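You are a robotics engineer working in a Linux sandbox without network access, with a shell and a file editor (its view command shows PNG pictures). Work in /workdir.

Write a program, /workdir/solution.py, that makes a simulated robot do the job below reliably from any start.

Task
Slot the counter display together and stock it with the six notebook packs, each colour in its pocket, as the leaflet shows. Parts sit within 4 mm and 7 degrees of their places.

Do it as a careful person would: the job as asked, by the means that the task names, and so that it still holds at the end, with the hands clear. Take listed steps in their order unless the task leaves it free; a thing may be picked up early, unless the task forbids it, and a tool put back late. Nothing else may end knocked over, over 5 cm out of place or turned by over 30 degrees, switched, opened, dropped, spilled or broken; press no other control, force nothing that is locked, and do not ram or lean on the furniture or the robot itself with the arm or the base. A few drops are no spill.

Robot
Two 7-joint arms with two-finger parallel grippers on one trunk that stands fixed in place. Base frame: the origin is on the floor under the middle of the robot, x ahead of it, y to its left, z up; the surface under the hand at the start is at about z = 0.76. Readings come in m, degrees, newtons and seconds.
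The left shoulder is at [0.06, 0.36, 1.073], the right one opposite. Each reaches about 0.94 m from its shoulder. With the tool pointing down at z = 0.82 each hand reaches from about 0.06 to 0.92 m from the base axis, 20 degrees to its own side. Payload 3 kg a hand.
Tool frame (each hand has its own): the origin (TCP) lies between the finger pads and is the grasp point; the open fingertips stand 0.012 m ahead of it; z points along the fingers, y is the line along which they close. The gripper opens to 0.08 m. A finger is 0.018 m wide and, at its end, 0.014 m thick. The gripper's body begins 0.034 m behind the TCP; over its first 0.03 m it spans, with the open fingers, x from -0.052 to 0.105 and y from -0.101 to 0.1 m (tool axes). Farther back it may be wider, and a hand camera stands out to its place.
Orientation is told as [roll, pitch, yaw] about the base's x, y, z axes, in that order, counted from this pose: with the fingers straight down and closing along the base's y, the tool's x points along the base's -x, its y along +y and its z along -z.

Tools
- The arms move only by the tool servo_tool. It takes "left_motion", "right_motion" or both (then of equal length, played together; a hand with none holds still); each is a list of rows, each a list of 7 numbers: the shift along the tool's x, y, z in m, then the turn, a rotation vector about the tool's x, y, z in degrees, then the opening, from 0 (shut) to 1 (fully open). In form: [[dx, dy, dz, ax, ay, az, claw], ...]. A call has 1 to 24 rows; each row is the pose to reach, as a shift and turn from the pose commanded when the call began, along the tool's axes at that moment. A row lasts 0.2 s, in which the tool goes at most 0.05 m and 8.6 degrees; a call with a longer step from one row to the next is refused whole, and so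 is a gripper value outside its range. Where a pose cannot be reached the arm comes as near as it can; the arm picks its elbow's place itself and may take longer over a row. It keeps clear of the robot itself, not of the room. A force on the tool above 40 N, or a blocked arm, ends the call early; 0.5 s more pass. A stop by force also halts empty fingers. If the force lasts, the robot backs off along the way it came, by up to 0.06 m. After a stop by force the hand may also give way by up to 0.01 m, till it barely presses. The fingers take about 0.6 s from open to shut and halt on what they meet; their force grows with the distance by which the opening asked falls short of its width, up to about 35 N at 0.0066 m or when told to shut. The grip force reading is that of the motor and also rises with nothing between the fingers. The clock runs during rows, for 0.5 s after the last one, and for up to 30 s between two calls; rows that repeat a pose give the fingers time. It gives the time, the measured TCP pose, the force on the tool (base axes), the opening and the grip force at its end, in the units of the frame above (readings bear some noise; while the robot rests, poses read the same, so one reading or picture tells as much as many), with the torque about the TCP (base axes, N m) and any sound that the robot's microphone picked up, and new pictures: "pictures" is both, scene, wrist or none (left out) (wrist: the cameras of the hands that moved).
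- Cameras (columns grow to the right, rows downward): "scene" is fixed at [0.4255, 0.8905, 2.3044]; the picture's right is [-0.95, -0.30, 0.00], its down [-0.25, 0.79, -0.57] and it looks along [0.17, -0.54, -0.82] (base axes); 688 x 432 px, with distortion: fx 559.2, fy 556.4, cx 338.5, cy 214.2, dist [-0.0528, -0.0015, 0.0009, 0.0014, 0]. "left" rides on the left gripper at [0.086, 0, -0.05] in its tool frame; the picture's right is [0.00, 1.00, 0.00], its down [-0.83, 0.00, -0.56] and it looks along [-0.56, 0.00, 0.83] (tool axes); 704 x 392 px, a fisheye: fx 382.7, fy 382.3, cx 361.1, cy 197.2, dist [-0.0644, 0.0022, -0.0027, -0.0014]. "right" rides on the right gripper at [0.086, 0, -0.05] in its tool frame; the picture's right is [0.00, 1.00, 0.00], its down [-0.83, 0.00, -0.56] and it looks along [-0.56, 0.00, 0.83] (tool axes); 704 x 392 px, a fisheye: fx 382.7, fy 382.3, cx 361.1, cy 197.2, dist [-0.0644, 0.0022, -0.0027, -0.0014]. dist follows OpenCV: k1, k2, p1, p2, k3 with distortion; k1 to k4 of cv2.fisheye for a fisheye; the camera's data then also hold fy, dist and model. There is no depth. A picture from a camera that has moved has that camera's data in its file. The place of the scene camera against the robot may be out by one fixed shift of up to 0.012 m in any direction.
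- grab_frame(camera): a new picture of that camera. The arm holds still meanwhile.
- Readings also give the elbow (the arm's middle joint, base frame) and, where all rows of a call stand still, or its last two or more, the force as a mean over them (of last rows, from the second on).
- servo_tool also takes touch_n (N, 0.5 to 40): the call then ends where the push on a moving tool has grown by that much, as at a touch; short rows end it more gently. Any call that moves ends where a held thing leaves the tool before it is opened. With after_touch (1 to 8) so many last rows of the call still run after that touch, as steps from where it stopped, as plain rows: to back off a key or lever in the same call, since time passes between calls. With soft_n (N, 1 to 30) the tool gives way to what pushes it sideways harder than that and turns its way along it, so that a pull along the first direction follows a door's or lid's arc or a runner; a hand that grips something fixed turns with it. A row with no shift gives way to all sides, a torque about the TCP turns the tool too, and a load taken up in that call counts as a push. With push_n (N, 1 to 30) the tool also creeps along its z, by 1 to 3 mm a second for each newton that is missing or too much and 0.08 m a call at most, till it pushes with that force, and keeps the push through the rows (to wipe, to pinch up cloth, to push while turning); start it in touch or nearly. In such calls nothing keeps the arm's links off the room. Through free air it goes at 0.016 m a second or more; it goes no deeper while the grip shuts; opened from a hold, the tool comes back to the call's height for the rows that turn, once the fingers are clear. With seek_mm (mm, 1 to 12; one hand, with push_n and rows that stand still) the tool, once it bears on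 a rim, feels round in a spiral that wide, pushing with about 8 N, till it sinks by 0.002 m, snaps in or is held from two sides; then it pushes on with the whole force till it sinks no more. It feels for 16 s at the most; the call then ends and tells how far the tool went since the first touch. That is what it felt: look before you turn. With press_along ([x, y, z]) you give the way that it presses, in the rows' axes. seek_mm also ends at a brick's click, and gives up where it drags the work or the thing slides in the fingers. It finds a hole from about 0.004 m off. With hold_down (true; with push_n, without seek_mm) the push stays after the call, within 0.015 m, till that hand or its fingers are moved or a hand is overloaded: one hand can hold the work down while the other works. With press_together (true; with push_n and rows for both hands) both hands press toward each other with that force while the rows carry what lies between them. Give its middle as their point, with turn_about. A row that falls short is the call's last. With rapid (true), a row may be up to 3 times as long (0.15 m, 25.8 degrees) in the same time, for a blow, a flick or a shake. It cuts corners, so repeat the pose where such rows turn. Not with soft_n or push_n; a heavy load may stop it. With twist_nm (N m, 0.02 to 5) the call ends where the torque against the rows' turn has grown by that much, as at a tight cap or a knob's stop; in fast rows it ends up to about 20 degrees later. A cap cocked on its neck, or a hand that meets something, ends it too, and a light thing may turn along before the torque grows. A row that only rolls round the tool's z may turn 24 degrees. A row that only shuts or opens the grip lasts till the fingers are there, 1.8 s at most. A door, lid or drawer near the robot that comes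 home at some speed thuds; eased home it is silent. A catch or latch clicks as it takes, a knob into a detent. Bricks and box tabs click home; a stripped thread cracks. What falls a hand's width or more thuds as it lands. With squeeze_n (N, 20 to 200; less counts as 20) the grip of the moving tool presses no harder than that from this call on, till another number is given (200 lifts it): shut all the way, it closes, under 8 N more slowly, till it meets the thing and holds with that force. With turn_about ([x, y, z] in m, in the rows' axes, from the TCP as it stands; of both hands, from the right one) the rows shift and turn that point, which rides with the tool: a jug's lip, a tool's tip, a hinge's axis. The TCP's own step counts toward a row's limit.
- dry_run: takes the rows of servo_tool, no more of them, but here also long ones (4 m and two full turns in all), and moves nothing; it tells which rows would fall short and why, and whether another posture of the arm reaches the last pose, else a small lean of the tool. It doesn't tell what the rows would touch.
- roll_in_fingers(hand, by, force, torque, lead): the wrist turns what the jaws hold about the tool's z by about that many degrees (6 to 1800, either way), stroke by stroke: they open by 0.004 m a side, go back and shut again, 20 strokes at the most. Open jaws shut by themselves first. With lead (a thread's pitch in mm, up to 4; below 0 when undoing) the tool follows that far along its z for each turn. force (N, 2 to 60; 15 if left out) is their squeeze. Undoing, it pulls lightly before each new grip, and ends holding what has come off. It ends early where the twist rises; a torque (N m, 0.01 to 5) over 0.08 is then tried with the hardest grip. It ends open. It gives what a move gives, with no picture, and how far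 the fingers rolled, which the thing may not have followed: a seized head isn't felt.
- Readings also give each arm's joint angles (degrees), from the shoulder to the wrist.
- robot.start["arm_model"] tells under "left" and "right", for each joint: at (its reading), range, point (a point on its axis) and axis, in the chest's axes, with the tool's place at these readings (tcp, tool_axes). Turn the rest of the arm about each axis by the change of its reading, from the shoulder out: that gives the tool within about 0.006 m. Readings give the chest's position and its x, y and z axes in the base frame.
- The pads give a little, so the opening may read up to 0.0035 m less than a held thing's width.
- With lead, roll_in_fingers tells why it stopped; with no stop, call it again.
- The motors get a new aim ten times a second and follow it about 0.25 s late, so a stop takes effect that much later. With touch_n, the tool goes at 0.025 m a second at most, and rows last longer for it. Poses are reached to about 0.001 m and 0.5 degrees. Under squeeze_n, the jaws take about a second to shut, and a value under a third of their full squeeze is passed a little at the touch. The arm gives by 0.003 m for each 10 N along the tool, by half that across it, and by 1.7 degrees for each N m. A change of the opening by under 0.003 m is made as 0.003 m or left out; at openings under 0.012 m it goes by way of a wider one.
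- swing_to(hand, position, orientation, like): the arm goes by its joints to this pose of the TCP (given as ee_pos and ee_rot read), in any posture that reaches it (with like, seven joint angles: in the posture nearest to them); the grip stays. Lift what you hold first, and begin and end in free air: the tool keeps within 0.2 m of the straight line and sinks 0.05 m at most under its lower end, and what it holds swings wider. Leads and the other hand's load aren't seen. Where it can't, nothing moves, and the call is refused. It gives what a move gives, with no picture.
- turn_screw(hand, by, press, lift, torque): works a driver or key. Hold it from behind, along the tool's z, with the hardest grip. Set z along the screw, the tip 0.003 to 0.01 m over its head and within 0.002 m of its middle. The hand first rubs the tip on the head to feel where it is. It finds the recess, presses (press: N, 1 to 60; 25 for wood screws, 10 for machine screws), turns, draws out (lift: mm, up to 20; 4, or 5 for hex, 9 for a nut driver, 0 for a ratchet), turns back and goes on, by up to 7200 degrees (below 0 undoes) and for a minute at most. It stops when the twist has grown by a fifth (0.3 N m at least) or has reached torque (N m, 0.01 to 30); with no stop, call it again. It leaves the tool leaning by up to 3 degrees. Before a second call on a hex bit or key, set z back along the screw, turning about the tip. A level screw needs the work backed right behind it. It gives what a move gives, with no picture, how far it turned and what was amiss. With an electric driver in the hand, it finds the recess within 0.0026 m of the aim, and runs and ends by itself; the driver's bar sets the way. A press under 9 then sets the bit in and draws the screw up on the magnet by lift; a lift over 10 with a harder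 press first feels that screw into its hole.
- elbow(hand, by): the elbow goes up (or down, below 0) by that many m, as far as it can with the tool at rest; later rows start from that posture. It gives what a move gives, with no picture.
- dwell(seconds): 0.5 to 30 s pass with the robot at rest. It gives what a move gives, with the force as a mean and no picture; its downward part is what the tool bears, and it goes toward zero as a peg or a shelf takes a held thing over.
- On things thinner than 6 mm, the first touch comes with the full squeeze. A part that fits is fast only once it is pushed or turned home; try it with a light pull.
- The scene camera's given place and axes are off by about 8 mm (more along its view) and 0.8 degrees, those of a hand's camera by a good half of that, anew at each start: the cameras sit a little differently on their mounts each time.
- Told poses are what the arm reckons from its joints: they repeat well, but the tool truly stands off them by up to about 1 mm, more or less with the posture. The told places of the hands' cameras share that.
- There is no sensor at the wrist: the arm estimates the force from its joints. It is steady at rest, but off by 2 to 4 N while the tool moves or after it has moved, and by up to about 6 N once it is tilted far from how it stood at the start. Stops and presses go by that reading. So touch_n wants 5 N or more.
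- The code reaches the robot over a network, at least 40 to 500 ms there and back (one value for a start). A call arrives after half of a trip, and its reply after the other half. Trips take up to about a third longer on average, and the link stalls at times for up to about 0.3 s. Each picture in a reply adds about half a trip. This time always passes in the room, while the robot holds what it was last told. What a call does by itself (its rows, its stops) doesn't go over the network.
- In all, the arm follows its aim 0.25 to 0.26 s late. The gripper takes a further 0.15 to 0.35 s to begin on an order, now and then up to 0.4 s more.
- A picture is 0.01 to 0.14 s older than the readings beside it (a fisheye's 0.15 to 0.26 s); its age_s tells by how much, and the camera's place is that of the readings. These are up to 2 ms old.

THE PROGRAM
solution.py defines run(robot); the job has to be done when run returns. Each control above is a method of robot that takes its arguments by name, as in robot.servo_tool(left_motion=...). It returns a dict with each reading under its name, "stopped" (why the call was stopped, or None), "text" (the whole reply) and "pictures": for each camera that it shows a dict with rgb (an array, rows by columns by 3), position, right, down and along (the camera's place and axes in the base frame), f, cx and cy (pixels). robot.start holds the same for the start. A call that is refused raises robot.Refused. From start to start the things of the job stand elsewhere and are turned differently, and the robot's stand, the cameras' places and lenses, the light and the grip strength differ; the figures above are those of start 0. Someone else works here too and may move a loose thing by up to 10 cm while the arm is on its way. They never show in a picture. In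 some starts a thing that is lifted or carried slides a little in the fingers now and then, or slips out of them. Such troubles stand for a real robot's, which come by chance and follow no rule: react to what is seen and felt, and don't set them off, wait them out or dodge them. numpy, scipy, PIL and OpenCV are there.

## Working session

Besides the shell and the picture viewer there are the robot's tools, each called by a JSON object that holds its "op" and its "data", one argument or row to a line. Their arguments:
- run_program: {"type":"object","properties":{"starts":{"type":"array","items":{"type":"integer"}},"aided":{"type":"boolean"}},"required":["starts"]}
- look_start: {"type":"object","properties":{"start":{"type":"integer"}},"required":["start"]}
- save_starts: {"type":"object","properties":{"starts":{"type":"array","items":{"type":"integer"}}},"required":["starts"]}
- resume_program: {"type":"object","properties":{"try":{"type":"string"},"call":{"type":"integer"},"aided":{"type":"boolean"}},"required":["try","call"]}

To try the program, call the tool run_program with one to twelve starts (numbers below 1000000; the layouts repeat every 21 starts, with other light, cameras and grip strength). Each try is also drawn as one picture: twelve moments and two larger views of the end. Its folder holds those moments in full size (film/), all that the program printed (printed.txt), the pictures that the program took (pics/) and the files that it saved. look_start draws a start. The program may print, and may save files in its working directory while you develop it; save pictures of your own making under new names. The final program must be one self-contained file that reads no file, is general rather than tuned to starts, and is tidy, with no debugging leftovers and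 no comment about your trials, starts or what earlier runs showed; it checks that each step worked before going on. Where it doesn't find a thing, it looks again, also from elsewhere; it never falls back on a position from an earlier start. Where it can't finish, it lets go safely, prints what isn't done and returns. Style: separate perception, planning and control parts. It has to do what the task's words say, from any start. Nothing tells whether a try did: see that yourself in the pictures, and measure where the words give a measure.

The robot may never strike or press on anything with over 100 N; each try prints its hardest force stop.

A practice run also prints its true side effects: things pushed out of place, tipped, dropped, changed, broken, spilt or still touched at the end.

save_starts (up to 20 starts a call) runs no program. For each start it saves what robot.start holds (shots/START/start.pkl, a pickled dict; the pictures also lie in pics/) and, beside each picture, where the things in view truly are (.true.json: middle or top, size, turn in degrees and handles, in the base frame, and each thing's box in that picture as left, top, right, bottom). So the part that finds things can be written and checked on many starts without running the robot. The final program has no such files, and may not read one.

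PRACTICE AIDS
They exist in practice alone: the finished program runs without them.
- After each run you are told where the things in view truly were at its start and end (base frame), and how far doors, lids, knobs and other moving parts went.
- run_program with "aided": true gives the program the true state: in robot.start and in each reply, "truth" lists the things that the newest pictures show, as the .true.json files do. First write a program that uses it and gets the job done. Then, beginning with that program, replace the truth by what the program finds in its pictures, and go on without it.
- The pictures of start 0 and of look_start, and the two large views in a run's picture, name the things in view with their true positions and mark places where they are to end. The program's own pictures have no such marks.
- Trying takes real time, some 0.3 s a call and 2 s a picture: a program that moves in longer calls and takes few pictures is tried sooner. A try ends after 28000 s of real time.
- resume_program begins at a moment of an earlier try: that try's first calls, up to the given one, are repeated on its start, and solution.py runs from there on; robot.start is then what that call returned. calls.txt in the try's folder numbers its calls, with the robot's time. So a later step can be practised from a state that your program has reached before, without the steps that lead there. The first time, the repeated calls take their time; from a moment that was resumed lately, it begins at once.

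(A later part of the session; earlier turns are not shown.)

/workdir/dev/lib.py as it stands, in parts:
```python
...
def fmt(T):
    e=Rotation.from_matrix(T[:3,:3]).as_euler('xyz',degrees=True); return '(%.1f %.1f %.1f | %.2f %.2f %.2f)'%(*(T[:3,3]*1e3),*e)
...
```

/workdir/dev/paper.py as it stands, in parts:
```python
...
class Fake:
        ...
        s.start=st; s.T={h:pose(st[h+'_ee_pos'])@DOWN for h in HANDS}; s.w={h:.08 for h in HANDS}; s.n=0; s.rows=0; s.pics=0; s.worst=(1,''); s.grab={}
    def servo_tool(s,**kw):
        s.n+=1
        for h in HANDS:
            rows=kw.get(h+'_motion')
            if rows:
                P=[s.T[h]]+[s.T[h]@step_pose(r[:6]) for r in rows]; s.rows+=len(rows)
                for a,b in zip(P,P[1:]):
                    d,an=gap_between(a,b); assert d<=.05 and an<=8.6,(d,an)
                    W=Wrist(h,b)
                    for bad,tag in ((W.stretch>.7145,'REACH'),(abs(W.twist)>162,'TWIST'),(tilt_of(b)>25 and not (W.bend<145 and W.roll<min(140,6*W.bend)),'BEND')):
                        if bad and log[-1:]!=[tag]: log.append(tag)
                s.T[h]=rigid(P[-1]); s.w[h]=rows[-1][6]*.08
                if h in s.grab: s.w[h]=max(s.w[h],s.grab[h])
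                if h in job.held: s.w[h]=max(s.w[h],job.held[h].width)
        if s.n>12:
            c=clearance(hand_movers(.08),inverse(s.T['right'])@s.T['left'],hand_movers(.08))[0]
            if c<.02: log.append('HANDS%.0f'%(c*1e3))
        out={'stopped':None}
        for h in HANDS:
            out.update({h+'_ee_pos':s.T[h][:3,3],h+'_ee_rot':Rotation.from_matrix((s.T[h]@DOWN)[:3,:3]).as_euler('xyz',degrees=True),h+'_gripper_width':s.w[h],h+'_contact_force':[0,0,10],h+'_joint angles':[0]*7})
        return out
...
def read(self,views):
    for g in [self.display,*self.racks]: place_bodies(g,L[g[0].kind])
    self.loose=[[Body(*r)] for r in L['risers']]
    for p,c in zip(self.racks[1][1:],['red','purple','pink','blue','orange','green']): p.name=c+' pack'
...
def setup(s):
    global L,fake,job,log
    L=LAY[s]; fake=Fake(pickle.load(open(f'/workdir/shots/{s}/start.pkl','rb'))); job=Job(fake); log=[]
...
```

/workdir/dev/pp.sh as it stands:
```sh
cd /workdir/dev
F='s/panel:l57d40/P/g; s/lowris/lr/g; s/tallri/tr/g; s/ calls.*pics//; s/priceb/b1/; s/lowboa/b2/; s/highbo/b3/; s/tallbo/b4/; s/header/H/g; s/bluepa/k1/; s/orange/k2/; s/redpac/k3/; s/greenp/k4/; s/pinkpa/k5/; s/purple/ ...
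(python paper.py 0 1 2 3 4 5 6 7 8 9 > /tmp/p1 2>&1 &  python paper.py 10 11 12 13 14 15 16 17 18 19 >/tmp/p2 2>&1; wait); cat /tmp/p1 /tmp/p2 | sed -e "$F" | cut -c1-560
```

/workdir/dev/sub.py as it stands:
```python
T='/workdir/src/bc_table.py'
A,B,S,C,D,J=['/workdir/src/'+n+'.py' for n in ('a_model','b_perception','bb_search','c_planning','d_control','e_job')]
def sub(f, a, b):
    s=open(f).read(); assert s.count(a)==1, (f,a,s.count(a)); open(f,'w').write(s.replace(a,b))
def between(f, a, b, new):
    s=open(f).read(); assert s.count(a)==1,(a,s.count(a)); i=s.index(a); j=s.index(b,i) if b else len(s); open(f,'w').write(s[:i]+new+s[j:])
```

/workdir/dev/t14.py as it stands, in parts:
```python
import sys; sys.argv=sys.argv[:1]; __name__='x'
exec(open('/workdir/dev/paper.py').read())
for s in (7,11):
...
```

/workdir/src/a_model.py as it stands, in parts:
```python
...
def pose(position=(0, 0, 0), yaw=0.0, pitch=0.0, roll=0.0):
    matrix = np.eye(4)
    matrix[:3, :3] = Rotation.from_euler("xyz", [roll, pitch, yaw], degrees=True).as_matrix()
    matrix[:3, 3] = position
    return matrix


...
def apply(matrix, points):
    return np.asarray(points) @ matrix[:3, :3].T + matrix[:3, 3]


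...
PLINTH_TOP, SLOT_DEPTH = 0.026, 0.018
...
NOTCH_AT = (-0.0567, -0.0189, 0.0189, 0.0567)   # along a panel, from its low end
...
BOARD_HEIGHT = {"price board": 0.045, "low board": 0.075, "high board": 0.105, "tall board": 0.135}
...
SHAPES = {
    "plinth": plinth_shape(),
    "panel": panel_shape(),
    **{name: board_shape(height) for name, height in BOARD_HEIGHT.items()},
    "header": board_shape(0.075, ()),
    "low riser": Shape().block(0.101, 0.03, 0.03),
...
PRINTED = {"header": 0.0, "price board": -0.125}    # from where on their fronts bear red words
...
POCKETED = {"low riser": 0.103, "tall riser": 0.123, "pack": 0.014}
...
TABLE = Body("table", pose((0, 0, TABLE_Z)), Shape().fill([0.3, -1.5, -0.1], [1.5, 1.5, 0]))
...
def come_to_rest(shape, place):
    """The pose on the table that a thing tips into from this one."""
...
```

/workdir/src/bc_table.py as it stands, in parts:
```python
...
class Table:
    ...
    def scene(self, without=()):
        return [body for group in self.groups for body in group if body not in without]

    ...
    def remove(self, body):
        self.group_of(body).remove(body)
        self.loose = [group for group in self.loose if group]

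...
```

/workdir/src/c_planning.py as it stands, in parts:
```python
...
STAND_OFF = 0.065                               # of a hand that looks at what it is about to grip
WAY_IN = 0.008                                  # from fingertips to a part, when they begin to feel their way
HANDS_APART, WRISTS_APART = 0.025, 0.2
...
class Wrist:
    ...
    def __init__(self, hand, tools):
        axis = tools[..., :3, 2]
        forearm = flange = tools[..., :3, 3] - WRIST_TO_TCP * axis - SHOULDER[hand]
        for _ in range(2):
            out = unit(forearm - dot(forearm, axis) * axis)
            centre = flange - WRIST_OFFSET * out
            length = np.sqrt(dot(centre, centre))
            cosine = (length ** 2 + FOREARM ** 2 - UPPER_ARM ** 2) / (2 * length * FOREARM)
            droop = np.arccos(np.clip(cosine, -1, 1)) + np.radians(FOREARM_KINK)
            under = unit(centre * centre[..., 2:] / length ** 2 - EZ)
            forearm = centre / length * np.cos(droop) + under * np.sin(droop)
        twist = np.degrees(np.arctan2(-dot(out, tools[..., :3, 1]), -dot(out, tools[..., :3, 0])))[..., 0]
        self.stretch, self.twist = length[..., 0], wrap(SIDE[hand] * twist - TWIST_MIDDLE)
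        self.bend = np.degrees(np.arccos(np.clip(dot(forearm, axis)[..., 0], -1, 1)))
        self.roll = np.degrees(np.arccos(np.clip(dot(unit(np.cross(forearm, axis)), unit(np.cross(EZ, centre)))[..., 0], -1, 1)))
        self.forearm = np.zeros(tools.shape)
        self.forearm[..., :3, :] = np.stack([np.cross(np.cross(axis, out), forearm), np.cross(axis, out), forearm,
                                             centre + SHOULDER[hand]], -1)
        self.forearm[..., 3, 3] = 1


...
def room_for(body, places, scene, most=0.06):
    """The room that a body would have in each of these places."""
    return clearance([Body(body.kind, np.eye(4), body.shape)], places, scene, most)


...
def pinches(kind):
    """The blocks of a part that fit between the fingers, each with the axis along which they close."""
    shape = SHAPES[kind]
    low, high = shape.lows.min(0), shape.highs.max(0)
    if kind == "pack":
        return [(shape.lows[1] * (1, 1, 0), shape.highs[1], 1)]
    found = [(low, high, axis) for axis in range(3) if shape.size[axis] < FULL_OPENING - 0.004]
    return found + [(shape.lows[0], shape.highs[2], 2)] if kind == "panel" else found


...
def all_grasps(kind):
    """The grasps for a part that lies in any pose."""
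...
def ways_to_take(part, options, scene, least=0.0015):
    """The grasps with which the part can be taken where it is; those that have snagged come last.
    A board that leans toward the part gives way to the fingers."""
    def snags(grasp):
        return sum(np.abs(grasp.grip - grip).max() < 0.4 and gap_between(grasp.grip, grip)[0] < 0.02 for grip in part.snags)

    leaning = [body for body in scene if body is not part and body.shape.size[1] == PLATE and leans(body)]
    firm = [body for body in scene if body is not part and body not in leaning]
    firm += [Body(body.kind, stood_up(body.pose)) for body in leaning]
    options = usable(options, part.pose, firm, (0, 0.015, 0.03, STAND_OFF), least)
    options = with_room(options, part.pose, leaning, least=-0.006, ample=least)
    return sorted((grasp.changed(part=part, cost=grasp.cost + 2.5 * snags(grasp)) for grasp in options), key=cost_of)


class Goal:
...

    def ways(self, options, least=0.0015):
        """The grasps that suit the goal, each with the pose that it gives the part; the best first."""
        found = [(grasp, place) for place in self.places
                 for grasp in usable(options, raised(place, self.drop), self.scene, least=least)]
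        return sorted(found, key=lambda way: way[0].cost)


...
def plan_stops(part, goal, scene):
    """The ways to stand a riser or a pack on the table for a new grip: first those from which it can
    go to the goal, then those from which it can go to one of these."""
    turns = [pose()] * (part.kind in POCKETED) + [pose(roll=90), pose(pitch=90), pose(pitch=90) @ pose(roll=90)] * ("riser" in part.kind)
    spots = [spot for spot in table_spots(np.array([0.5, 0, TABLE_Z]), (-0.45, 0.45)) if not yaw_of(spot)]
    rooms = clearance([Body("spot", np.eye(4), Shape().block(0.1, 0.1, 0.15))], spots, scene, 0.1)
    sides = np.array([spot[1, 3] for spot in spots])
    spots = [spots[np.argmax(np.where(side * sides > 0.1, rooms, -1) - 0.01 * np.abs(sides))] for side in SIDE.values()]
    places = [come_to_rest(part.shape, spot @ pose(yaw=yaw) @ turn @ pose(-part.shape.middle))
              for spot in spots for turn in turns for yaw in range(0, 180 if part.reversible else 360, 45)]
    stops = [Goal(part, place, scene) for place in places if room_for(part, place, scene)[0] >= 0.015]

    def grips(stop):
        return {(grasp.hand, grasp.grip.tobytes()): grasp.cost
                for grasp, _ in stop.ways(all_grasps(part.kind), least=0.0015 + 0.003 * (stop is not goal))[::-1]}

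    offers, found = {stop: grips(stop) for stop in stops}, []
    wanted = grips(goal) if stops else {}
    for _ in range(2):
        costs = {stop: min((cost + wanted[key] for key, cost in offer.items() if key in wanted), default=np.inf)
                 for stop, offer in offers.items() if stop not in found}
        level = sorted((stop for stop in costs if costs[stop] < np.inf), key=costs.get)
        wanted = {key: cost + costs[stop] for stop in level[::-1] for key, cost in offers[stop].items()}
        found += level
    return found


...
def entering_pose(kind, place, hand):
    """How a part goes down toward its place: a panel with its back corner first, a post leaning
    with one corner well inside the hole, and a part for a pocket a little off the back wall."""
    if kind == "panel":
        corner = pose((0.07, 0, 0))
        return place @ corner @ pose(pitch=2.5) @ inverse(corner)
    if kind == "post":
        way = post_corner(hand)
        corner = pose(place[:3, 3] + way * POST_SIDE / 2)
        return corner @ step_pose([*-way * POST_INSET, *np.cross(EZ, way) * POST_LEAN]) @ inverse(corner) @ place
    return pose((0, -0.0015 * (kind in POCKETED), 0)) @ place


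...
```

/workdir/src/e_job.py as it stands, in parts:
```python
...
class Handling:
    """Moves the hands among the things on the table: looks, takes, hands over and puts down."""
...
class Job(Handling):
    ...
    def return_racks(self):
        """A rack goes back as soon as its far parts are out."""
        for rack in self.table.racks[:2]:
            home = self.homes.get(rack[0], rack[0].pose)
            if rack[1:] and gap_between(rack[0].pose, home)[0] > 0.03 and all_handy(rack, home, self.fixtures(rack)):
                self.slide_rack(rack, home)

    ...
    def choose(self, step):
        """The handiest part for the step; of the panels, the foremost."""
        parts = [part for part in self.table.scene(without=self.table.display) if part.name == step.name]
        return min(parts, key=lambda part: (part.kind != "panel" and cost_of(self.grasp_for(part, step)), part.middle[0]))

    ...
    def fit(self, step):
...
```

```bash
cd /workdir && python - <<'EOF'
exec(open('/workdir/dev/sub.py').read())
P='/workdir/dev/paper.py'
sub(P,"    def servo_tool(s,**kw):","    def swing_to(s,**kw): return s.servo_tool()\n    def servo_tool(s,**kw):")
EOF
time bash dev/pp.sh
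```

```text
0 [ 0.53 -0.05] tr:r0d40 lr:l0d24 dr20 carry100/13 carry80/13 carry46/0 carry41/0 carry14/0 carry14/0 P P S75/0[ lr:l0d13 b1:l0d13 ] P priceb:l-68d13 b2:l-68d13 b3:l-68d40 b4:l-35d40 S75/0[ H:l0d40 ] lr:l0d24 v101 lr:l0d24 v101 tr:r0d40 v117 tr:r0d40 v117 k1:r12d36 k2:r-12d36p15u v7 k3:r0d18 k4:r24d36 v8 k5:r0d36 v8 k6:r0d36 v8 post:r-7d40p18uc-2.3 post:r-7d40p18uc-2.4 H:l0d40 | 532 18s
1 [ 0.5156 -0.0587] lr:r0d13 lr:l0d13 dr20 P P S95/0[ lr:l0d13 b1:l0d13 ] P priceb:l-68d13 b2:l-68d13 b3:l-68d40 b4:l-35d40 S95/0[ H:l0d40 ] lr:l0d24 v101 lr:r0d13 v90 tr:r0d40 v117 tr:r0d40 v117 k1:r34d36 k2:r0d36 k3:r0d18 k4:r0d36 v8 k5:r0d36 v8 k6:r0d36 v8 post:r-7d40p36uc0.1 post:r-7d40p42uc1.0 REACH H:l0d40 | 481 13s
2 [ 0.53 -0.06] tr:r0d40 tr:r0d40 lr:l0d13 dr20 carry-32/15 NOCARRY tr:r0d40 tr:r0d40 lr:l0d24 carry-70/0 carry-70/0 carry-65/0 carry-65/0 carry-8/0 carry-8/0 P P S65/0[ lr:l0d13 b1:l0d13 ] P priceb:l-68d13 b2:l-68d13 b3:l-68d40 b4:l-35d40 S65/0[ H:l0d40 ] lr:l0d24 v101 lr:l0d24 v101 tr:r0d40 v117 tr:r0d40 v117 k1:r0d36 k2:r-34d36 k3:r0d36 v8 k4:r0d36 v8 k5:r0d36 v8 k6:r0d36 v8 post:r-7d40p12uc-2.4 post:r-7d40p18uc-2.4 H:l0d40 | 601 21s
3 [ 0.5157 -0.0659] tr:r0d40 lr:r0d24 dr20 P P S75/0[ b1:l0d13 ] P priceb:l-68d13 b2:l-68d13 b3:l-68d40 b4:l-35d40 S75/0[ H:l0d40 ] lr:l0d24 v101 lr:r0d24 v101 tr:r0d40 v117 tr:r0d40 v117 k1:r0d18 k2:r34d36 k3:r12d36 v8 k4:r0d36 v8 k5:r0d36 v8 k6:r0d36 v8 S40/20[ post:r-7d40p24dc0.5 ] post:r-7d40p18uc-2.4 post:r-7d40p18uc-2.3 H:l0d40 | 483 13s
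4 [0.5167 0.0289] tr:r0d40 lr:l0d13 dl20 P P S85/0[ lr:l0d13 b1:l0d13 ] P priceb:l-68d13 b2:l-68d13 b3:l-68d40 b4:l-35d40 S85/0[ H:l0d40 ] lr:l0d24 v101 lr:l0d24 v101 tr:r0d40 v117 tr:r30d40 v117 k1:r24d36 k2:r12d36 k3:r0d36 v8 k4:r34d36p30d v11 k5:r0d36 v8 k6:r0d36 v8 post:r-7d40p12uc-2.3 post:r-7d40p12uc-2.5 H:l0d40 | 482 13s
5 [ 0.53 -0.  ] tr:l0d40 lr:l-30d24 dr11 NUDGE20 lr:r-30d13 dr20 carry-58/14 carry-58/14 carry-30/0 carry-30/0 P P S75/0[ tr:l0d40 b1:l0d13 ] P priceb:l-68d13 b2:l-68d13 b3:l-68d40 b4:l-35d40 S75/0[ H:l0d40 ] lr:l0d24 v101 lr:r0d24 v101 tr:l0d40 v117 tr:r0d40 v117 k1:r12d36 k2:r-12d36p15u v7 k3:r0d18 k4:r34d36 v8 k5:r0d36 v8 k6:r0d36 v8 post:r-7d40p18uc-2.2 post:r-7d40p18uc-2.3 H:l0d40 | 540 17s
6 [ 0.53 -0.1 ] tr:r0d40 lr:l0d24 lr:l0d24 dr20 carry27/14 carry16/8 carry11/6 NOCARRY tr:r0d40 OVER tr:l50d12p82dc6.3 P P S75/0[ lr:l-30d13 b1:l0d13 ] P priceb:l-68d13 b2:l-68d13 b3:l-68d40 b4:l-35d40 S75/0[ H:l0d40 ] lr:l0d24 v101 lr:l-30d24 v101 tr:r0d40 v117 tr:l0d40 v117 k1:r0d18 k2:r-12d18p15u k3:r0d36 v8 k4:r12d36 v8 k5:r0d36 v8 k6:r0d36 v8 post:r-7d40p12uc-2.4 post:r-7d40p24uc-2.1 H:l0d40 | 549 28s
7 [ 0.53 -0.06] tr:r0d40 lr:r0d24 lr:r0d24p20u dr20 carry-12/14 carry-5/6 carry-7/8 carry-7/8 P P P b1:l-68d13 b2:l-68d13 b3:l-68d40 S55/0[ H:l0d40 ] b4:l-35d40 S55/0[ H:l0d40 ] lr:r0d24 v101 lr:r0d24 v101 tr:r0d40 v117 tr:r-30d40 v117 k1:r0d18 k2:r0d36 k3:r12d36 v8 S40/0[ k6:r0d36 ] k4:r0d36 v8 S40/0[ purple:r0d36 ] k5:r0d36 v8 purple:r0d36 v8 post:r-7d40p24uc-2.1 post:r-7d40p30uc-1.8 H:l0d40 | 539 16s
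8 [ 0.516 -0.021] lr:l0d24 lr:r0d24 dr20 P P S85/0[ dl11 NUDGE40 lr:l0d24 b1:l0d13 ] P priceb:l-68d13 b2:l-68d13 b3:l-68d40 b4:l-35d40 S85/0[ H:l0d40 ] lr:l0d24 v101 TWIST lr:r-30d13p20d TWIST v92 tr:r0d40 v117 tr:r0d40 v117 k1:r0d36 k2:r0d36 k3:r0d18 k4:r0d36 v8 k5:r0d36 v8 k6:r0d36 v8 post:r-7d40p30uc-1.7 post:r-7d40p30uc-1.8 H:l0d40 | 492 14s
9 [ 0.53 -0.06] tr:r0d40 lr:r0d24 dr20 carry-12/14 carry-12/14 P P S85/0[ lr:l0d24 b1:l0d13 ] P priceb:l-68d13 b2:l-68d13 b3:l-68d40 b4:l-35d40 S85/0[ H:l0d40 ] lr:r0d24 v101 lr:l0d24 v101 tr:r0d40 v117 tr:r0d40 v117 k1:r0d18 k2:r0d18 k3:r24d36 v8 k4:r0d36 v8 k5:r0d36 v8 k6:r0d36 v8 post:r-7d40p24uc-2.0 post:r-7d40p36uc-0.2 H:l0d40 | 504 13s
10 [0.53 0.07] tr:r0d40 lr:l0d24 dl20 carry-14/15 carry-14/15 P P S85/0[ lr:l15d13 b1:l0d13 ] P priceb:l-68d13 b2:l-68d13 b3:l-68d40 b4:l-35d40 S85/0[ H:l0d40 ] lr:l0d24 v101 lr:l0d24 v101 tr:r0d40 v117 tr:r0d40 v117 k1:r0d18 k2:r12d36 k3:r24d36 v8 k4:r0d36 v8 k5:r0d36 v8 k6:r0d36 v8 post:r-7d40p24uc-1.8 post:r-7d40p24uc-2.0 H:l0d40 | 501 14s
11 [ 0.53 -0.09] tr:r0d40 lr:l0d24 lr:l0d24 dr11 NUDGE60 tr:r30d40 dr20 carry63/17 carry63/17 carry83/0 carry83/0 carry31/0 carry26/0 P P S85/0[ lr:l0d24 lr:l0d24 b1:l0d13 ] P priceb:l-68d13 b2:l-68d13 b3:l-68d40 b4:l-35d40 S85/0[ H:l0d40 ] lr:l0d24 v101 lr:l0d24 v101 tr:r0d40 v117 tr:r0d40 v117 k1:r0d36 k2:r-24d18p30uc1.9 v5 k3:r0d36 v8 k4:r0d36 v8 k5:r0d36 v8 k6:r0d36 v8 post:r-7d40p12dc-0.4 post:r-7d40p24dc-0.0 H:l0d40 | 578 21s
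12 [0.53 0.03] tr:r0d40 lr:l0d24 lr:l0d24 dl20 carry10/15 carry10/15 P P S85/0[ lr:l0d24 b1:l0d13 ] P priceb:l-68d13 b2:l-68d13 b3:l-68d40 b4:l-35d40 S85/0[ H:l0d40 ] lr:l0d24 v101 lr:l0d24 v101 tr:r0d40 v117 tr:r0d40 v117 k1:r12d36 k2:r0d36 k3:r0d36 v8 k4:r0d36 v8 k5:r0d36 v8 k6:r0d36 v8 S40/20[ post:r-7d40p36dc1.9 ] post:r-7d40p24uc-1.9 post:r-7d40p24uc-2.0 H:l0d40 | 521 14s
13 [0.517  0.0405] tr:l0d40 lr:r0d24 lr:l0d13 dl20 P P P b1:l-68d13 b2:l-68d13 b3:l-68d40 S55/0[ lr:l0d13 H:l0d40 ] b4:l-35d40 S55/0[ H:l0d40 ] lr:l0d24 v101 lr:r0d24 v101 tr:l-30d26 v103 tr:r-15d13p20u v92 k1:r0d18 k2:r0d18 k3:r0d36 v8 k4:r0d36 v8 k5:r0d36 v8 k6:r0d36 v8 S40/20[ post:r-7d40p30uc-1.2 ] post:r-7d40p24uc-1.9 post:r-7d40p24uc-2.1 H:l0d40 | 508 14s
14 [0.53 0.05] tr:l0d40 lr:r0d24 lr:r0d24 dr11 NUDGE80 dl20 carry-13/16 NOCARRY tr:l0d40 P P S75/0[ tr:l0d40 b1:l0d13 ] P priceb:l-68d13 b2:l-68d13 b3:l-68d40 b4:l-35d40 S75/0[ H:l0d40 ] lr:r0d24 v101 lr:r0d24 v101 tr:l0d40 v117 tr:r-30d40p20d v119 k1:r0d18 k2:r0d27p15u k3:r0d36 v8 k4:r0d36 v8 k5:r0d36 v8 k6:r0d36 v8 post:r-7d40p12uc-2.2 post:r-7d40p18uc-2.3 H:l0d40 | 533 16s
15 [ 0.5174 -0.0809] tr:r0d40 lr:l0d24 lr:r0d13p20u dr20 P P S75/0[ lr:l0d24 b1:l0d13 ] P priceb:l-68d13 b2:l-68d13 b3:l-68d40 b4:l-35d40 S75/0[ H:l0d40 ] lr:l0d24 v101 lr:r15d24 v101 tr:r15d40 v117 tr:r0d40 v117 k1:r0d18 k2:r0d36 k3:r24d36 v8 k4:r0d36 v8 k5:r0d36 v8 k6:r0d36 v8 post:r-7d40p24uc-2.1 post:r-7d40p30dc0.2 H:l0d40 | 495 12s
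16 [ 0.53 -0.07] tr:r0d40 lr:l0d13 lr:r0d24 dr20 carry6/15 carry6/15 P P S95/0[ lr:l0d13 b1:l0d13 ] P priceb:l-68d13 b2:l-68d13 b3:l-68d40 b4:l-35d40 S95/0[ H:l0d40 ] lr:l0d24 v101 lr:l0d24 v101 tr:r0d40 v117 tr:r0d40 v117 k1:r0d36 k2:r0d36 k3:r0d36 v8 k4:r0d36 v8 k5:r0d36 v8 k6:r0d36 v8 post:r-7d40p18dc-0.3 post:r-7d40p30dc0.2 H:l0d40 | 511 16s
17 [0.53 0.05] lr:r0d24 dl20 carry-51/13 carry-51/13 carry-8/0 carry-8/0 P P S75/0[ lr:l0d24 b1:l0d13 ] P priceb:l-68d13 b2:l-68d13 b3:l-68d40 b4:l-35d40 S75/0[ H:l0d40 ] lr:l0d24 v101 lr:r0d24 v101 tr:r0d40 v117 tr:r0d40 v117 k1:r0d18 k2:r24d36 k3:r0d36 v8 k4:r0d36 v8 k5:r0d36 v8 k6:r0d36 v8 post:r-7d40p30uc-1.6 post:r-7d40p36uc0.1 H:l0d40 | 502 16s
18 [0.5134 0.0278] lr:l0d24 lr:r0d24 dl11 NUDGE110 tr:l30d40p20d TWIST dl20 P P P b1:l-68d13 b2:l-68d13 b3:l-68d40 S35/0[ tr:l0d40 dr11 NUDGE40 H:l0d40 ] b4:l-35d40 S35/0[ H:l0d40 ] lr:r-30d13 v90 lr:l-30d13 v90 tr:l0d40 v117 tr:r0d40 v117 k1:r0d18 k2:r0d36 k3:r0d18 k4:r0d36 v8 k5:r0d36 v8 k6:r0d36 v8 S40/20[ post:r-7d40p54dc5.3 ] post:r-7d40p30uc-1.6 post:r-7d40p36dc1.7 H:l0d40 | 527 13s
19 [ 0.5152 -0.0995] tr:r0d40 lr:l0d24 lr:l0d24 dr20 P P S95/0[ lr:l0d24 dl11 NUDGE20 b1:l0d13 ] P priceb:l-68d13 b2:l-68d13 b3:l-68d40 b4:l-35d40 S95/0[ H:l0d40 ] lr:l0d24 v101 lr:r-30d13p20d v92 tr:r-15d40 v117 tr:r30d40 v117 k1:r0d18 k2:r0d36 k3:r34d36 v8 k4:r24d36 v8 k5:r0d36 v8 k6:r0d36 v8 post:r-7d40p18uc-2.3 post:r-7d40p24uc-2.1 H:l0d40 | 507 13s
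real	2m46.191s
user	4m54.443s
sys	0m0.298s
```

```bash
cd /workdir && cat > dev/cover.py <<'EOF'
# dry run of the recovery of parts that lie somewhere on the table
__name__='x'
exec(open('/workdir/dev/paper.py').read())
rng=np.random.default_rng(int(sys.argv[1]))
WANT=dict(a.split(':') for a in sys.argv[2].split(','))
pd=Handling.put_down
def put_down(self,h,p): log.append('DOWN'); pd(self,h,p)
Handling.put_down=put_down
def clone(j):
    memo={id(s):s for s in [*SHAPES.values(),TABLE]}
    return copy.deepcopy(j,memo)
for s in map(int,sys.argv[3:]):
    setup(s)
    for a in (job.survey,job.bring_plinth,job.calibrate): a()
    for i in range(20):
        if str(i) in WANT:
            base=job
            for k in range(int(WANT[str(i)])):
                job=clone(base); fake=job.arms.robot; step=job.steps[i]; part=step.part=job.choose(step); T=job.table
                T.remove(part)
                for _ in range(1000):
                    turn=pose(roll=90*rng.choice([-1,1])) if part.kind!='post' else pose(roll=90)@pose(yaw=90*rng.integers(4))
                    if 'riser' in part.kind and rng.random()<.3: turn=pose(pitch=90)
                    if part.kind=='pack' and rng.random()<.3: turn=pose(pitch=90*rng.choice([-1,1]))
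                    p=come_to_rest(part.shape,pose((rng.uniform(.42,.82),rng.uniform(-.45,.5),0),rng.uniform(0,360))@turn@pose(-part.shape.middle))
                    if room_for(part,p,T.scene())[0]>0.001 and apply(p,part.shape.corners)[:,0].min()>.33: break
                part.pose=p; T.loose.append([part]); part.reversible|=part.kind in BOARD_HEIGHT and part.kind not in PRINTED
                log=[]; t=time.time(); m=part.middle; room=room_for(part,p,T.scene())[0]
                try: job.fit(step); r='ok  '
                except Trouble as e: r='FAIL'; log.append(str(e)); pickle.dump((s,i,p),open(f'/tmp/fail_{s}_{i}_{k}.pkl','wb'))
                print(r,s,i,k,part.kind,'(%.2f %.2f) up%d room %.0f'%(*m[:2],np.argmax(np.abs(p[2,:3])),room*1e3),' '.join(log).replace(part.name.replace(' ','')[:6]+':',''),'%.0fs'%(time.time()-t),flush=True)
            job=base; fake=job.arms.robot; log=[]
        if i>=max(map(int,WANT)): break
        job.fit(job.steps[i]); job.return_racks()
EOF
(timeout 560 python dev/cover.py 1 1:4,3:3,4:3,7:2,9:3,13:4,17:3,19:3 9 > /tmp/a1 2>&1 & timeout 560 python dev/cover.py 2 1:4,3:3,4:3,7:2,9:3,13:4,17:3,19:3 12 > /tmp/a2 2>&1; wait); cat /tmp/a1 /tmp/a2 | cut -c1-230
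```

```text
FAIL 9 1 0 panel (0.61 0.48) up1 room -4 NUDGE0 the panel cannot be gripped where it is 2s
FAIL 9 1 1 panel (0.71 0.06) up1 room -4 NUDGE0 the panel cannot be gripped where it is 2s
FAIL 9 1 2 panel (0.81 0.04) up1 room -4 NUDGE0 the panel cannot be gripped where it is 2s
FAIL 9 1 3 panel (0.75 -0.18) up1 room -4 NUDGE0 the panel cannot be gripped where it is 2s
ok   9 3 0 price board (0.58 -0.44) up1 room -4 r-113d2c7.7 OVER l90d24p45uc2.6 TWIST 1s
ok   9 3 1 price board (0.62 -0.25) up1 room -4 tallri:r0d40 DOWN r-68d2c6.8 OVER l90d24p50uc2.6 TWIST 2s
ok   9 3 2 price board (0.82 -0.20) up1 room -4 r-68d2c7.3 OVER l90d24p39uc2.6 TWIST 1s
ok   9 4 0 low board (0.60 0.46) up1 room -4 l-45d2c6.3 OVER r68d13p29u 1s
ok   9 4 1 low board (0.80 -0.12) up1 room -4 r45d2c6.9 OVER l-68d13p67u 1s
ok   9 4 2 low board (0.65 0.47) up1 room -4 l90d2c7.2 OVER r-68d40p57u 1s
FAIL 9 7 0 low riser (0.58 0.45) up0 room -30 l-25d38 DOWN l-25d38 DOWN l-25d38 DOWN l-25d38 DOWN l-25d38 DOWN the low riser is held the wrong way 80s
FAIL 9 7 1 low riser (0.44 -0.25) up0 room -30 l-25d38 DOWN l-25d38 DOWN l-25d38 DOWN l-25d38 DOWN l-25d38 DOWN the low riser is held the wrong way 80s
ok   9 9 0 tall riser (0.74 -0.20) up1 room -30 r19d24p40dc10.2 DOWN l25d38p40uc2.1 v104 16s
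ok   9 9 1 tall riser (0.47 0.32) up1 room -30 l19d24p40dc9.4 DOWN TWIST room1 TWIST l25d38p40dc2.1 v104 16s
ok   9 9 2 tall riser (0.53 0.42) up1 room -30 l0d24c2.7 DOWN l-19d24p40dc9.4 DOWN TWIST room1 TWIST l-25d38p40uc2.1 v104 27s
ok   9 13 0 pack (0.57 0.49) up1 room -30 l55d20c4.1 OVER r-24d36p35u v8 3s
ok   9 13 1 pack (0.51 -0.29) up1 room -30 r55d20c4.1 OVER l-24d36p36u v8 2s
ok   9 13 2 pack (0.42 -0.30) up1 room -30 l-55d20c4.3 OVER r24d36p55u v8 2s
ok   9 13 3 pack (0.81 -0.20) up0 room -30 r19d38 OVER l-34d36p42u v8 2s
ok   9 17 0 post (0.74 -0.19) up0 room -14 r-7d12c1.8 OVER l0d40p55uc-3.8 1s
ok   9 17 1 post (0.54 0.29) up0 room -14 l-7d12c1.4 OVER r0d40p55uc-3.8 1s
ok   9 17 2 post (0.49 0.26) up0 room -14 l-7d12c1.4 OVER r0d40p55uc-3.8 1s
ok   9 19 0 header (0.49 -0.38) up1 room -4 r-68d2c6.8 OVER l90d24p59uc4.1 1s
ok   9 19 1 header (0.45 -0.36) up1 room -4 r0d2c5.4 OVER l-99d38p52d 1s
ok   9 19 2 header (0.53 0.49) up1 room -4 l-0d2c5.4 OVER r-125d12p30uc6.3 REACH 1s
FAIL 12 1 0 panel (0.79 -0.00) up1 room -4 NUDGE0 the panel cannot be gripped where it is 2s
FAIL 12 1 1 panel (0.70 -0.02) up1 room -4 NUDGE0 the panel cannot be gripped where it is 1s
FAIL 12 1 2 panel (0.73 -0.06) up1 room -4 NUDGE0 the panel cannot be gripped where it is 1s
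FAIL 12 1 3 panel (0.54 -0.44) up1 room -4 NUDGE0 the panel cannot be gripped where it is 2s
ok   12 3 0 price board (0.46 -0.40) up1 room -4 r-68d2c6.8 OVER l90d24p39uc2.5 TWIST 1s
ok   12 3 1 price board (0.55 -0.40) up1 room -4 r0d2c5.4 OVER l99d38p54u OVER TWIST r-50d40p28u 1s
ok   12 3 2 price board (0.81 0.12) up1 room -4 l-68d2c7.2 OVER r68d40p26u 1s
ok   12 4 0 low board (0.77 0.08) up1 room -4 l-45d2c6.8 OVER r68d13p29u 1s
ok   12 4 1 low board (0.50 -0.39) up1 room -4 r45d2c6.3 OVER l-68d13p29u 1s
ok   12 4 2 low board (0.74 0.13) up1 room -4 l45d2c6.6 OVER r-68d13p29u 1s
ok   12 7 0 low riser (0.75 -0.02) up1 room -30 l0d24c3.7 v101 1s
ok   12 7 1 low riser (0.49 0.25) up1 room -30 l0d24c3.1 v101 1s
ok   12 9 0 tall riser (0.72 -0.10) up0 room -30 r-50d12p20uc1.9 DOWN r-25d38p40dc2.1 v108 13s
ok   12 9 1 tall riser (0.43 -0.14) up0 room -30 r-25d38p40uc2.1 v108 1s
ok   12 9 2 tall riser (0.60 -0.24) up0 room -30 l-25d38 DOWN l-25d38p40uc2.1 v104 11s
ok   12 13 0 pack (0.75 0.20) up0 room -30 l19d38 OVER r0d36p49u v8 2s
ok   12 13 1 pack (0.71 0.12) up1 room -30 l55d20c4.5 OVER r-24d36p55u v8 2s
ok   12 13 2 pack (0.77 -0.06) up0 room -30 r-19d38 OVER l0d36p49u v8 2s
ok   12 13 3 pack (0.71 -0.02) up0 room -30 r-19d38 OVER l0d36p49u v8 2s
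ok   12 17 0 post (0.50 0.31) up0 room -14 l-7d12c1.4 OVER r0d40p35uc-3.0 2s
ok   12 17 1 post (0.68 0.20) up0 room -14 l-7d12c2.7 OVER r0d40p59uc-3.6 1s
ok   12 17 2 post (0.42 -0.26) up1 room -14 r0d12c1.4 OVER l0d40p35uc-3.9 1s
ok   12 19 0 header (0.52 -0.19) up1 room -4 r-90d2c7.2 OVER l68d24p40uc1.7 1s
ok   12 19 1 header (0.49 0.31) up1 room -4 l0d2c5.4 OVER r99d38p52d 1s
ok   12 19 2 header (0.77 0.13) up1 room -4 l-45d2c6.7 OVER r90d38p64u 1s
```

```bash
cd /workdir && cat > /tmp/t.py <<'EOF'
exec(open('/workdir/dev/lib.py').read())
G=[g for g in all_grasps('panel') if g.width>0.01]
print(len(G),{g.width for g in G})
for g in G[::2]:
    if abs(g.grip[1,2])>.5: print(fmt(g.grip),g.depth,g.cost)
for l,h,c in pinches('panel'): print(l,h,c)
print(SHAPES['panel'].lows,SHAPES['panel'].highs)
EOF
python /tmp/t.py
```

```text
0 set()
[-0.07  -0.002  0.   ] [0.07  0.002 0.153] 1
[ 0.0434 -0.002   0.    ] [0.07  0.002 0.153] 2
[[ 0.0434 -0.002   0.    ]
 [ 0.0543 -0.002   0.    ]
 [ 0.0591 -0.002   0.    ]
 [ 0.0056 -0.002   0.    ]
 [ 0.0165 -0.002   0.    ]
 [ 0.0213 -0.002   0.    ]
 [ 0.0322 -0.002   0.    ]
 [ 0.0378 -0.002   0.    ]
 [-0.0322 -0.002   0.    ]
 [-0.0213 -0.002   0.    ]
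 [-0.0165 -0.002   0.    ]
 [-0.0056 -0.002   0.    ]
 [-0.     -0.002   0.    ]
 [-0.07   -0.002   0.    ]
 [-0.0591 -0.002   0.    ]
 [-0.0543 -0.002   0.    ]
 [-0.0434 -0.002   0.    ]
 [-0.0378 -0.002   0.    ]] [[ 0.0543  0.002   0.153 ]
 [ 0.0591  0.002   0.125 ]
 [ 0.07    0.002   0.153 ]
 [ 0.0165  0.002   0.123 ]
 [ 0.0213  0.002   0.095 ]
 [ 0.0322  0.002   0.123 ]
 [ 0.0378  0.002   0.13  ]
 [ 0.0434  0.002   0.145 ]
 [-0.0213  0.002   0.093 ]
 [-0.0165  0.002   0.065 ]
 [-0.0056  0.002   0.093 ]
 [-0.      0.002   0.1   ]
 [ 0.0056  0.002   0.115 ]
 [-0.0591  0.002   0.063 ]
 [-0.0543  0.002   0.035 ]
 [-0.0434  0.002   0.063 ]
 [-0.0378  0.002   0.07  ]
 [-0.0322  0.002   0.085 ]]
```

```bash
cd /workdir && python - <<'EOF'
exec(open('/workdir/dev/sub.py').read())
sub(C,'''    return found + [(shape.lows[0], shape.highs[2], 2)] if kind == "panel" else found
''','''    if kind == "panel":
        found.append((low, np.array([2 * NOTCH_AT[0] - low[0], high[1], shape.lows[-5:, 2].min() + shape.highs[-5, 2]]), 2))
    return found
'''.replace('shape.lows[-5:, 2].min() + shape.highs[-5, 2]','BOARD_HEIGHT["price board"] + SLOT_DEPTH'))
between(C,'''    def grips(stop):''','''    for _ in range(2):
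        costs''','''    def grips(ways):
        return {(grasp.hand, grasp.grip.tobytes()): grasp.cost for grasp, _ in ways[::-1]}

    offers, found = {stop: grips(stop.ways(all_grasps(part.kind), 0.003, APPROACH)) for stop in stops}, []
    wanted = grips(goal.ways(all_grasps(part.kind))) if stops else {}
''')
sub(C,'''    def ways(self, options, least=0.0015):''','''    def ways(self, options, least=0.0015, backs=(0,)):''')
sub(C,'self.scene, least=least)]','self.scene, backs, least)]')
sub(C,'firm, (0, 0.015, 0.03, STAND_OFF), least)','firm, APPROACH, least)')
sub(C,'''WAY_IN = ''','''APPROACH = (0, 0.015, 0.03, STAND_OFF)          # where its room is checked on the way in
WAY_IN = ''')
sub(C,'''    turns = [pose()] * (part.kind in POCKETED) + [pose(roll=90), pose(pitch=90), pose(pitch=90) @ pose(roll=90)] * ("riser" in part.kind)
''','''    turns = {"pack": [pose()], "low riser": [pose(), pose(pitch=90)],
             "tall riser": [pose(), pose(pitch=90), pose(roll=90)]}.get(part.kind, [])
''')
sub('/workdir/dev/cover.py',"part.pose=p; T.loose.append([part])","part.pose=p; room=room_for(part,p,T.scene())[0]; T.loose.append([part])")
sub('/workdir/dev/cover.py',"; room=room_for(part,p,T.scene())[0]\n                try","\n                try")
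EOF
(timeout 560 python dev/cover.py 1 0:3,1:3,2:3,3:3,7:4,9:3,12:3,16:3,18:3,19:3 9 > /tmp/a1 2>&1 & timeout 560 python dev/cover.py 2 0:3,1:3,2:3,4:3,8:4,10:3,11:3,15:3,17:3,19:3 4 > /tmp/a2 2>&1; wait); cat /tmp/a1 /tmp/a2 | cut -c1-200
```

```text
ok   9 0 0 panel (0.61 0.48) up1 room 7 l-58d2c6.9 OVER r57d40p63u 1s
ok   9 0 1 panel (0.71 0.06) up1 room 2 l-58d2c9.5 OVER r57d40p54u 1s
ok   9 0 2 panel (0.81 0.04) up1 room 13 l-55d2c7.3 OVER r57d40p33u 1s
ok   9 1 0 panel (0.75 -0.18) up1 room 24 dr11 NUDGE60 r-58d2c7.5 OVER l57d40p33u 2s
ok   9 1 1 panel (0.45 0.33) up1 room 13 lowris:l-30d13 DOWN l-55d2c6.8 OVER r57d40p34u 1s
ok   9 1 2 panel (0.51 0.35) up1 room 4 lowris:l0d24 DOWN dl11 NUDGE40 l-58d2c9.0 OVER r57d40p54u 2s
ok   9 2 0 panel (0.81 0.06) up1 room 13 dr11 NUDGE60 l-55d2c7.4 OVER r57d40p34u 2s
ok   9 2 1 panel (0.60 0.46) up1 room 2 l-55d2c6.8 OVER r57d40p34u 1s
ok   9 2 2 panel (0.80 -0.12) up1 room 60 r-58d2c7.4 OVER l57d40p34u 1s
ok   9 3 0 price board (0.65 0.47) up1 room 56 l90d2c7.2 OVER r-90d24p47uc2.5 1s
ok   9 3 1 price board (0.75 -0.11) up1 room 1 r68d2c7.4 OVER l-68d40p62u 1s
ok   9 3 2 price board (0.81 -0.06) up1 room 60 l113d2c8.3 OVER r-90d24p45uc2.5 1s
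ok   9 7 0 low riser (0.68 -0.19) up1 room 18 l-39d12p20dc7.0 v101 1s
ok   9 7 1 low riser (0.49 0.13) up1 room 31 l0d24 DOWN dl11 NUDGE20 l-39d24p40dc10.1 DOWN l0d24 v101 5s
FAIL 9 7 2 low riser (0.50 0.49) up0 room 60 l-25d38 DOWN l-25d38 DOWN l-25d38 DOWN l-25d38 DOWN l-25d38 DOWN the low riser is held the wrong way 63s
FAIL 9 7 3 low riser (0.69 -0.03) up0 room 46 l-25d38 DOWN l-25d38 DOWN l-25d38 DOWN l-25d38 DOWN l-25d38 DOWN the low riser is held the wrong way 72s
ok   9 9 0 tall riser (0.64 0.43) up1 room 16 l50d12p30dc11.7 DOWN l25d38p40uc2.1 v104 23s
ok   9 9 1 tall riser (0.71 -0.08) up0 room 60 r-25d38p40dc2.4 v108 1s
ok   9 9 2 tall riser (0.71 0.47) up0 room 57 l-25d38p40dc2.4 v104 1s
ok   9 12 0 pack (0.54 0.29) up0 room 5 l19d38 OVER r-12d18p66u v5 5s
ok   9 12 1 pack (0.73 0.43) up0 room 13 l34d27p60uc2.1 0s
ok   9 12 2 pack (0.56 -0.37) up1 room 12 r55d20c4.1 OVER l-24d36p36u 4s
ok   9 16 0 pack (0.55 0.21) up1 room 2 dl11 NUDGE20 l-55d20c6.8 OVER TWIST r24d36p50u TWIST v8 3s
ok   9 16 1 pack (0.71 -0.06) up1 room 35 dr11 NUDGE20 r-55d20c4.7 OVER l24d36p55u v8 3s
ok   9 16 2 pack (0.80 0.47) up1 room 35 l-55d20c4.4 OVER r24d36p36u v8 4s
ok   9 18 0 post (0.75 -0.16) up1 room 22 r0d12c2.3 OVER l0d40p57uc-3.3 1s
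ok   9 18 1 post (0.45 -0.38) up0 room 60 r7d12c1.4 OVER l0d40p35uc-2.6 2s
ok   9 18 2 post (0.59 0.38) up1 room 22 l0d12c2.8 OVER r0d40p40uc-3.6 1s
ok   9 19 0 header (0.78 -0.19) up1 room 26 r-0d2c5.9 OVER l-99d38p32d 1s
ok   9 19 1 header (0.50 0.27) up1 room 12 l0d2c5.4 OVER r99d38p52d 1s
ok   9 19 2 header (0.74 0.50) up1 room 60 l0d2c5.7 OVER r99d38p52d 1s
ok   4 0 0 panel (0.79 -0.00) up1 room 53 dr11 NUDGE80 l-55d2c7.4 OVER r57d40p34u 2s
ok   4 0 1 panel (0.70 -0.02) up1 room 17 l-55d2c7.2 OVER r57d40p34u 1s
ok   4 0 2 panel (0.73 -0.06) up1 room 10 dr11 NUDGE20 l-55d2c9.4 OVER TWIST r57d40p51u room0 TWIST 1s
ok   4 1 0 panel (0.49 -0.28) up1 room 25 tallri:l0d40 DOWN tallri:l-15d40 DOWN dr11 NUDGE20 l-55d2c7.5 OVER r57d40p34u 2s
ok   4 1 1 panel (0.54 -0.44) up1 room 60 r-58d2c6.9 OVER l57d40p34u 1s
ok   4 1 2 panel (0.46 -0.40) up1 room 60 r-58d2c6.9 OVER l57d40p34u 1s
FAIL 4 2 0 panel (0.81 0.12) up1 room 6 NUDGE0 the panel cannot be gripped where it is 2s
ok   4 2 1 panel (0.77 0.08) up1 room 60 dl11 NUDGE20 l-55d2c7.4 OVER r57d40p34u 1s
ok   4 2 2 panel (0.47 0.47) up1 room 19 l-55d2c6.8 OVER r57d40p34u 1s
ok   4 4 0 low board (0.50 -0.39) up1 room 40 r45d2c6.3 OVER l-68d13p29u 1s
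ok   4 4 1 low board (0.51 -0.38) up1 room 32 r45d2c6.3 OVER l-68d13p29u 1s
ok   4 4 2 low board (0.53 -0.44) up1 room 60 r45d2c6.3 OVER l-68d13p29u 1s
ok   4 8 0 low riser (0.81 0.49) up1 room 5 l0d24c3.6 v101 1s
ok   4 8 1 low riser (0.51 -0.39) up1 room 60 r0d24c3.1 v101 1s
ok   4 8 2 low riser (0.46 -0.31) up1 room 58 r0d24c3.1 v101 1s
FAIL 4 8 3 low riser (0.49 -0.16) up0 room 12 r-25d38p20d DOWN r-25d38 DOWN r-25d38 DOWN r-25d38 DOWN r-25d38 DOWN the low riser is held the wrong way 109s
ok   4 10 0 tall riser (0.59 -0.20) up0 room 51 l-25d38c4.5 DOWN l-25d38p40uc2.1 v108 25s
ok   4 10 1 tall riser (0.54 -0.14) up0 room 4 TWIST r-39d38p50dc2.6 TWIST v118 2s
ok   4 10 2 tall riser (0.54 -0.40) up0 room 60 r-25d38p40uc2.1 v104 0s
ok   4 11 0 pack (0.47 0.32) up0 room 60 l34d27p60uc1.5 0s
ok   4 11 1 pack (0.46 0.38) up1 room 60 l55d20c4.1 OVER r-24d36p58u 4s
ok   4 11 2 pack (0.47 -0.27) up1 room 60 r-55d20c4.1 OVER l24d36p58u 6s
ok   4 15 0 pack (0.52 -0.29) up1 room 41 r-55d20c4.1 OVER l24d27p73u v1 4s
ok   4 15 1 pack (0.43 0.41) up0 room 60 l-34d36p60d v11 0s
ok   4 15 2 pack (0.52 0.42) up1 room 27 l55d20c4.1 OVER r-24d36p73u TWIST v8 4s
ok   4 17 0 post (0.55 0.50) up0 room 60 l-7d12c1.4 OVER r0d40p55uc-3.6 TWIST 1s
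ok   4 17 1 post (0.71 0.14) up1 room 7 l0d12c2.8 OVER r0d40p39uc-3.6 1s
ok   4 17 2 post (0.50 -0.40) up1 room 27 r0d12c1.4 OVER l0d40p35uc-3.9 1s
ok   4 19 0 header (0.46 -0.27) up1 room 31 r0d2c5.4 OVER l-99d38p52d 1s
ok   4 19 1 header (0.74 0.50) up1 room 5 l45d2c6.8 OVER r-113d24p45uc4.5 1s
ok   4 19 2 header (0.79 0.04) up1 room 47 dl11 NUDGE60 l45d2c6.9 OVER r-113d12p60uc5.1 3s
```

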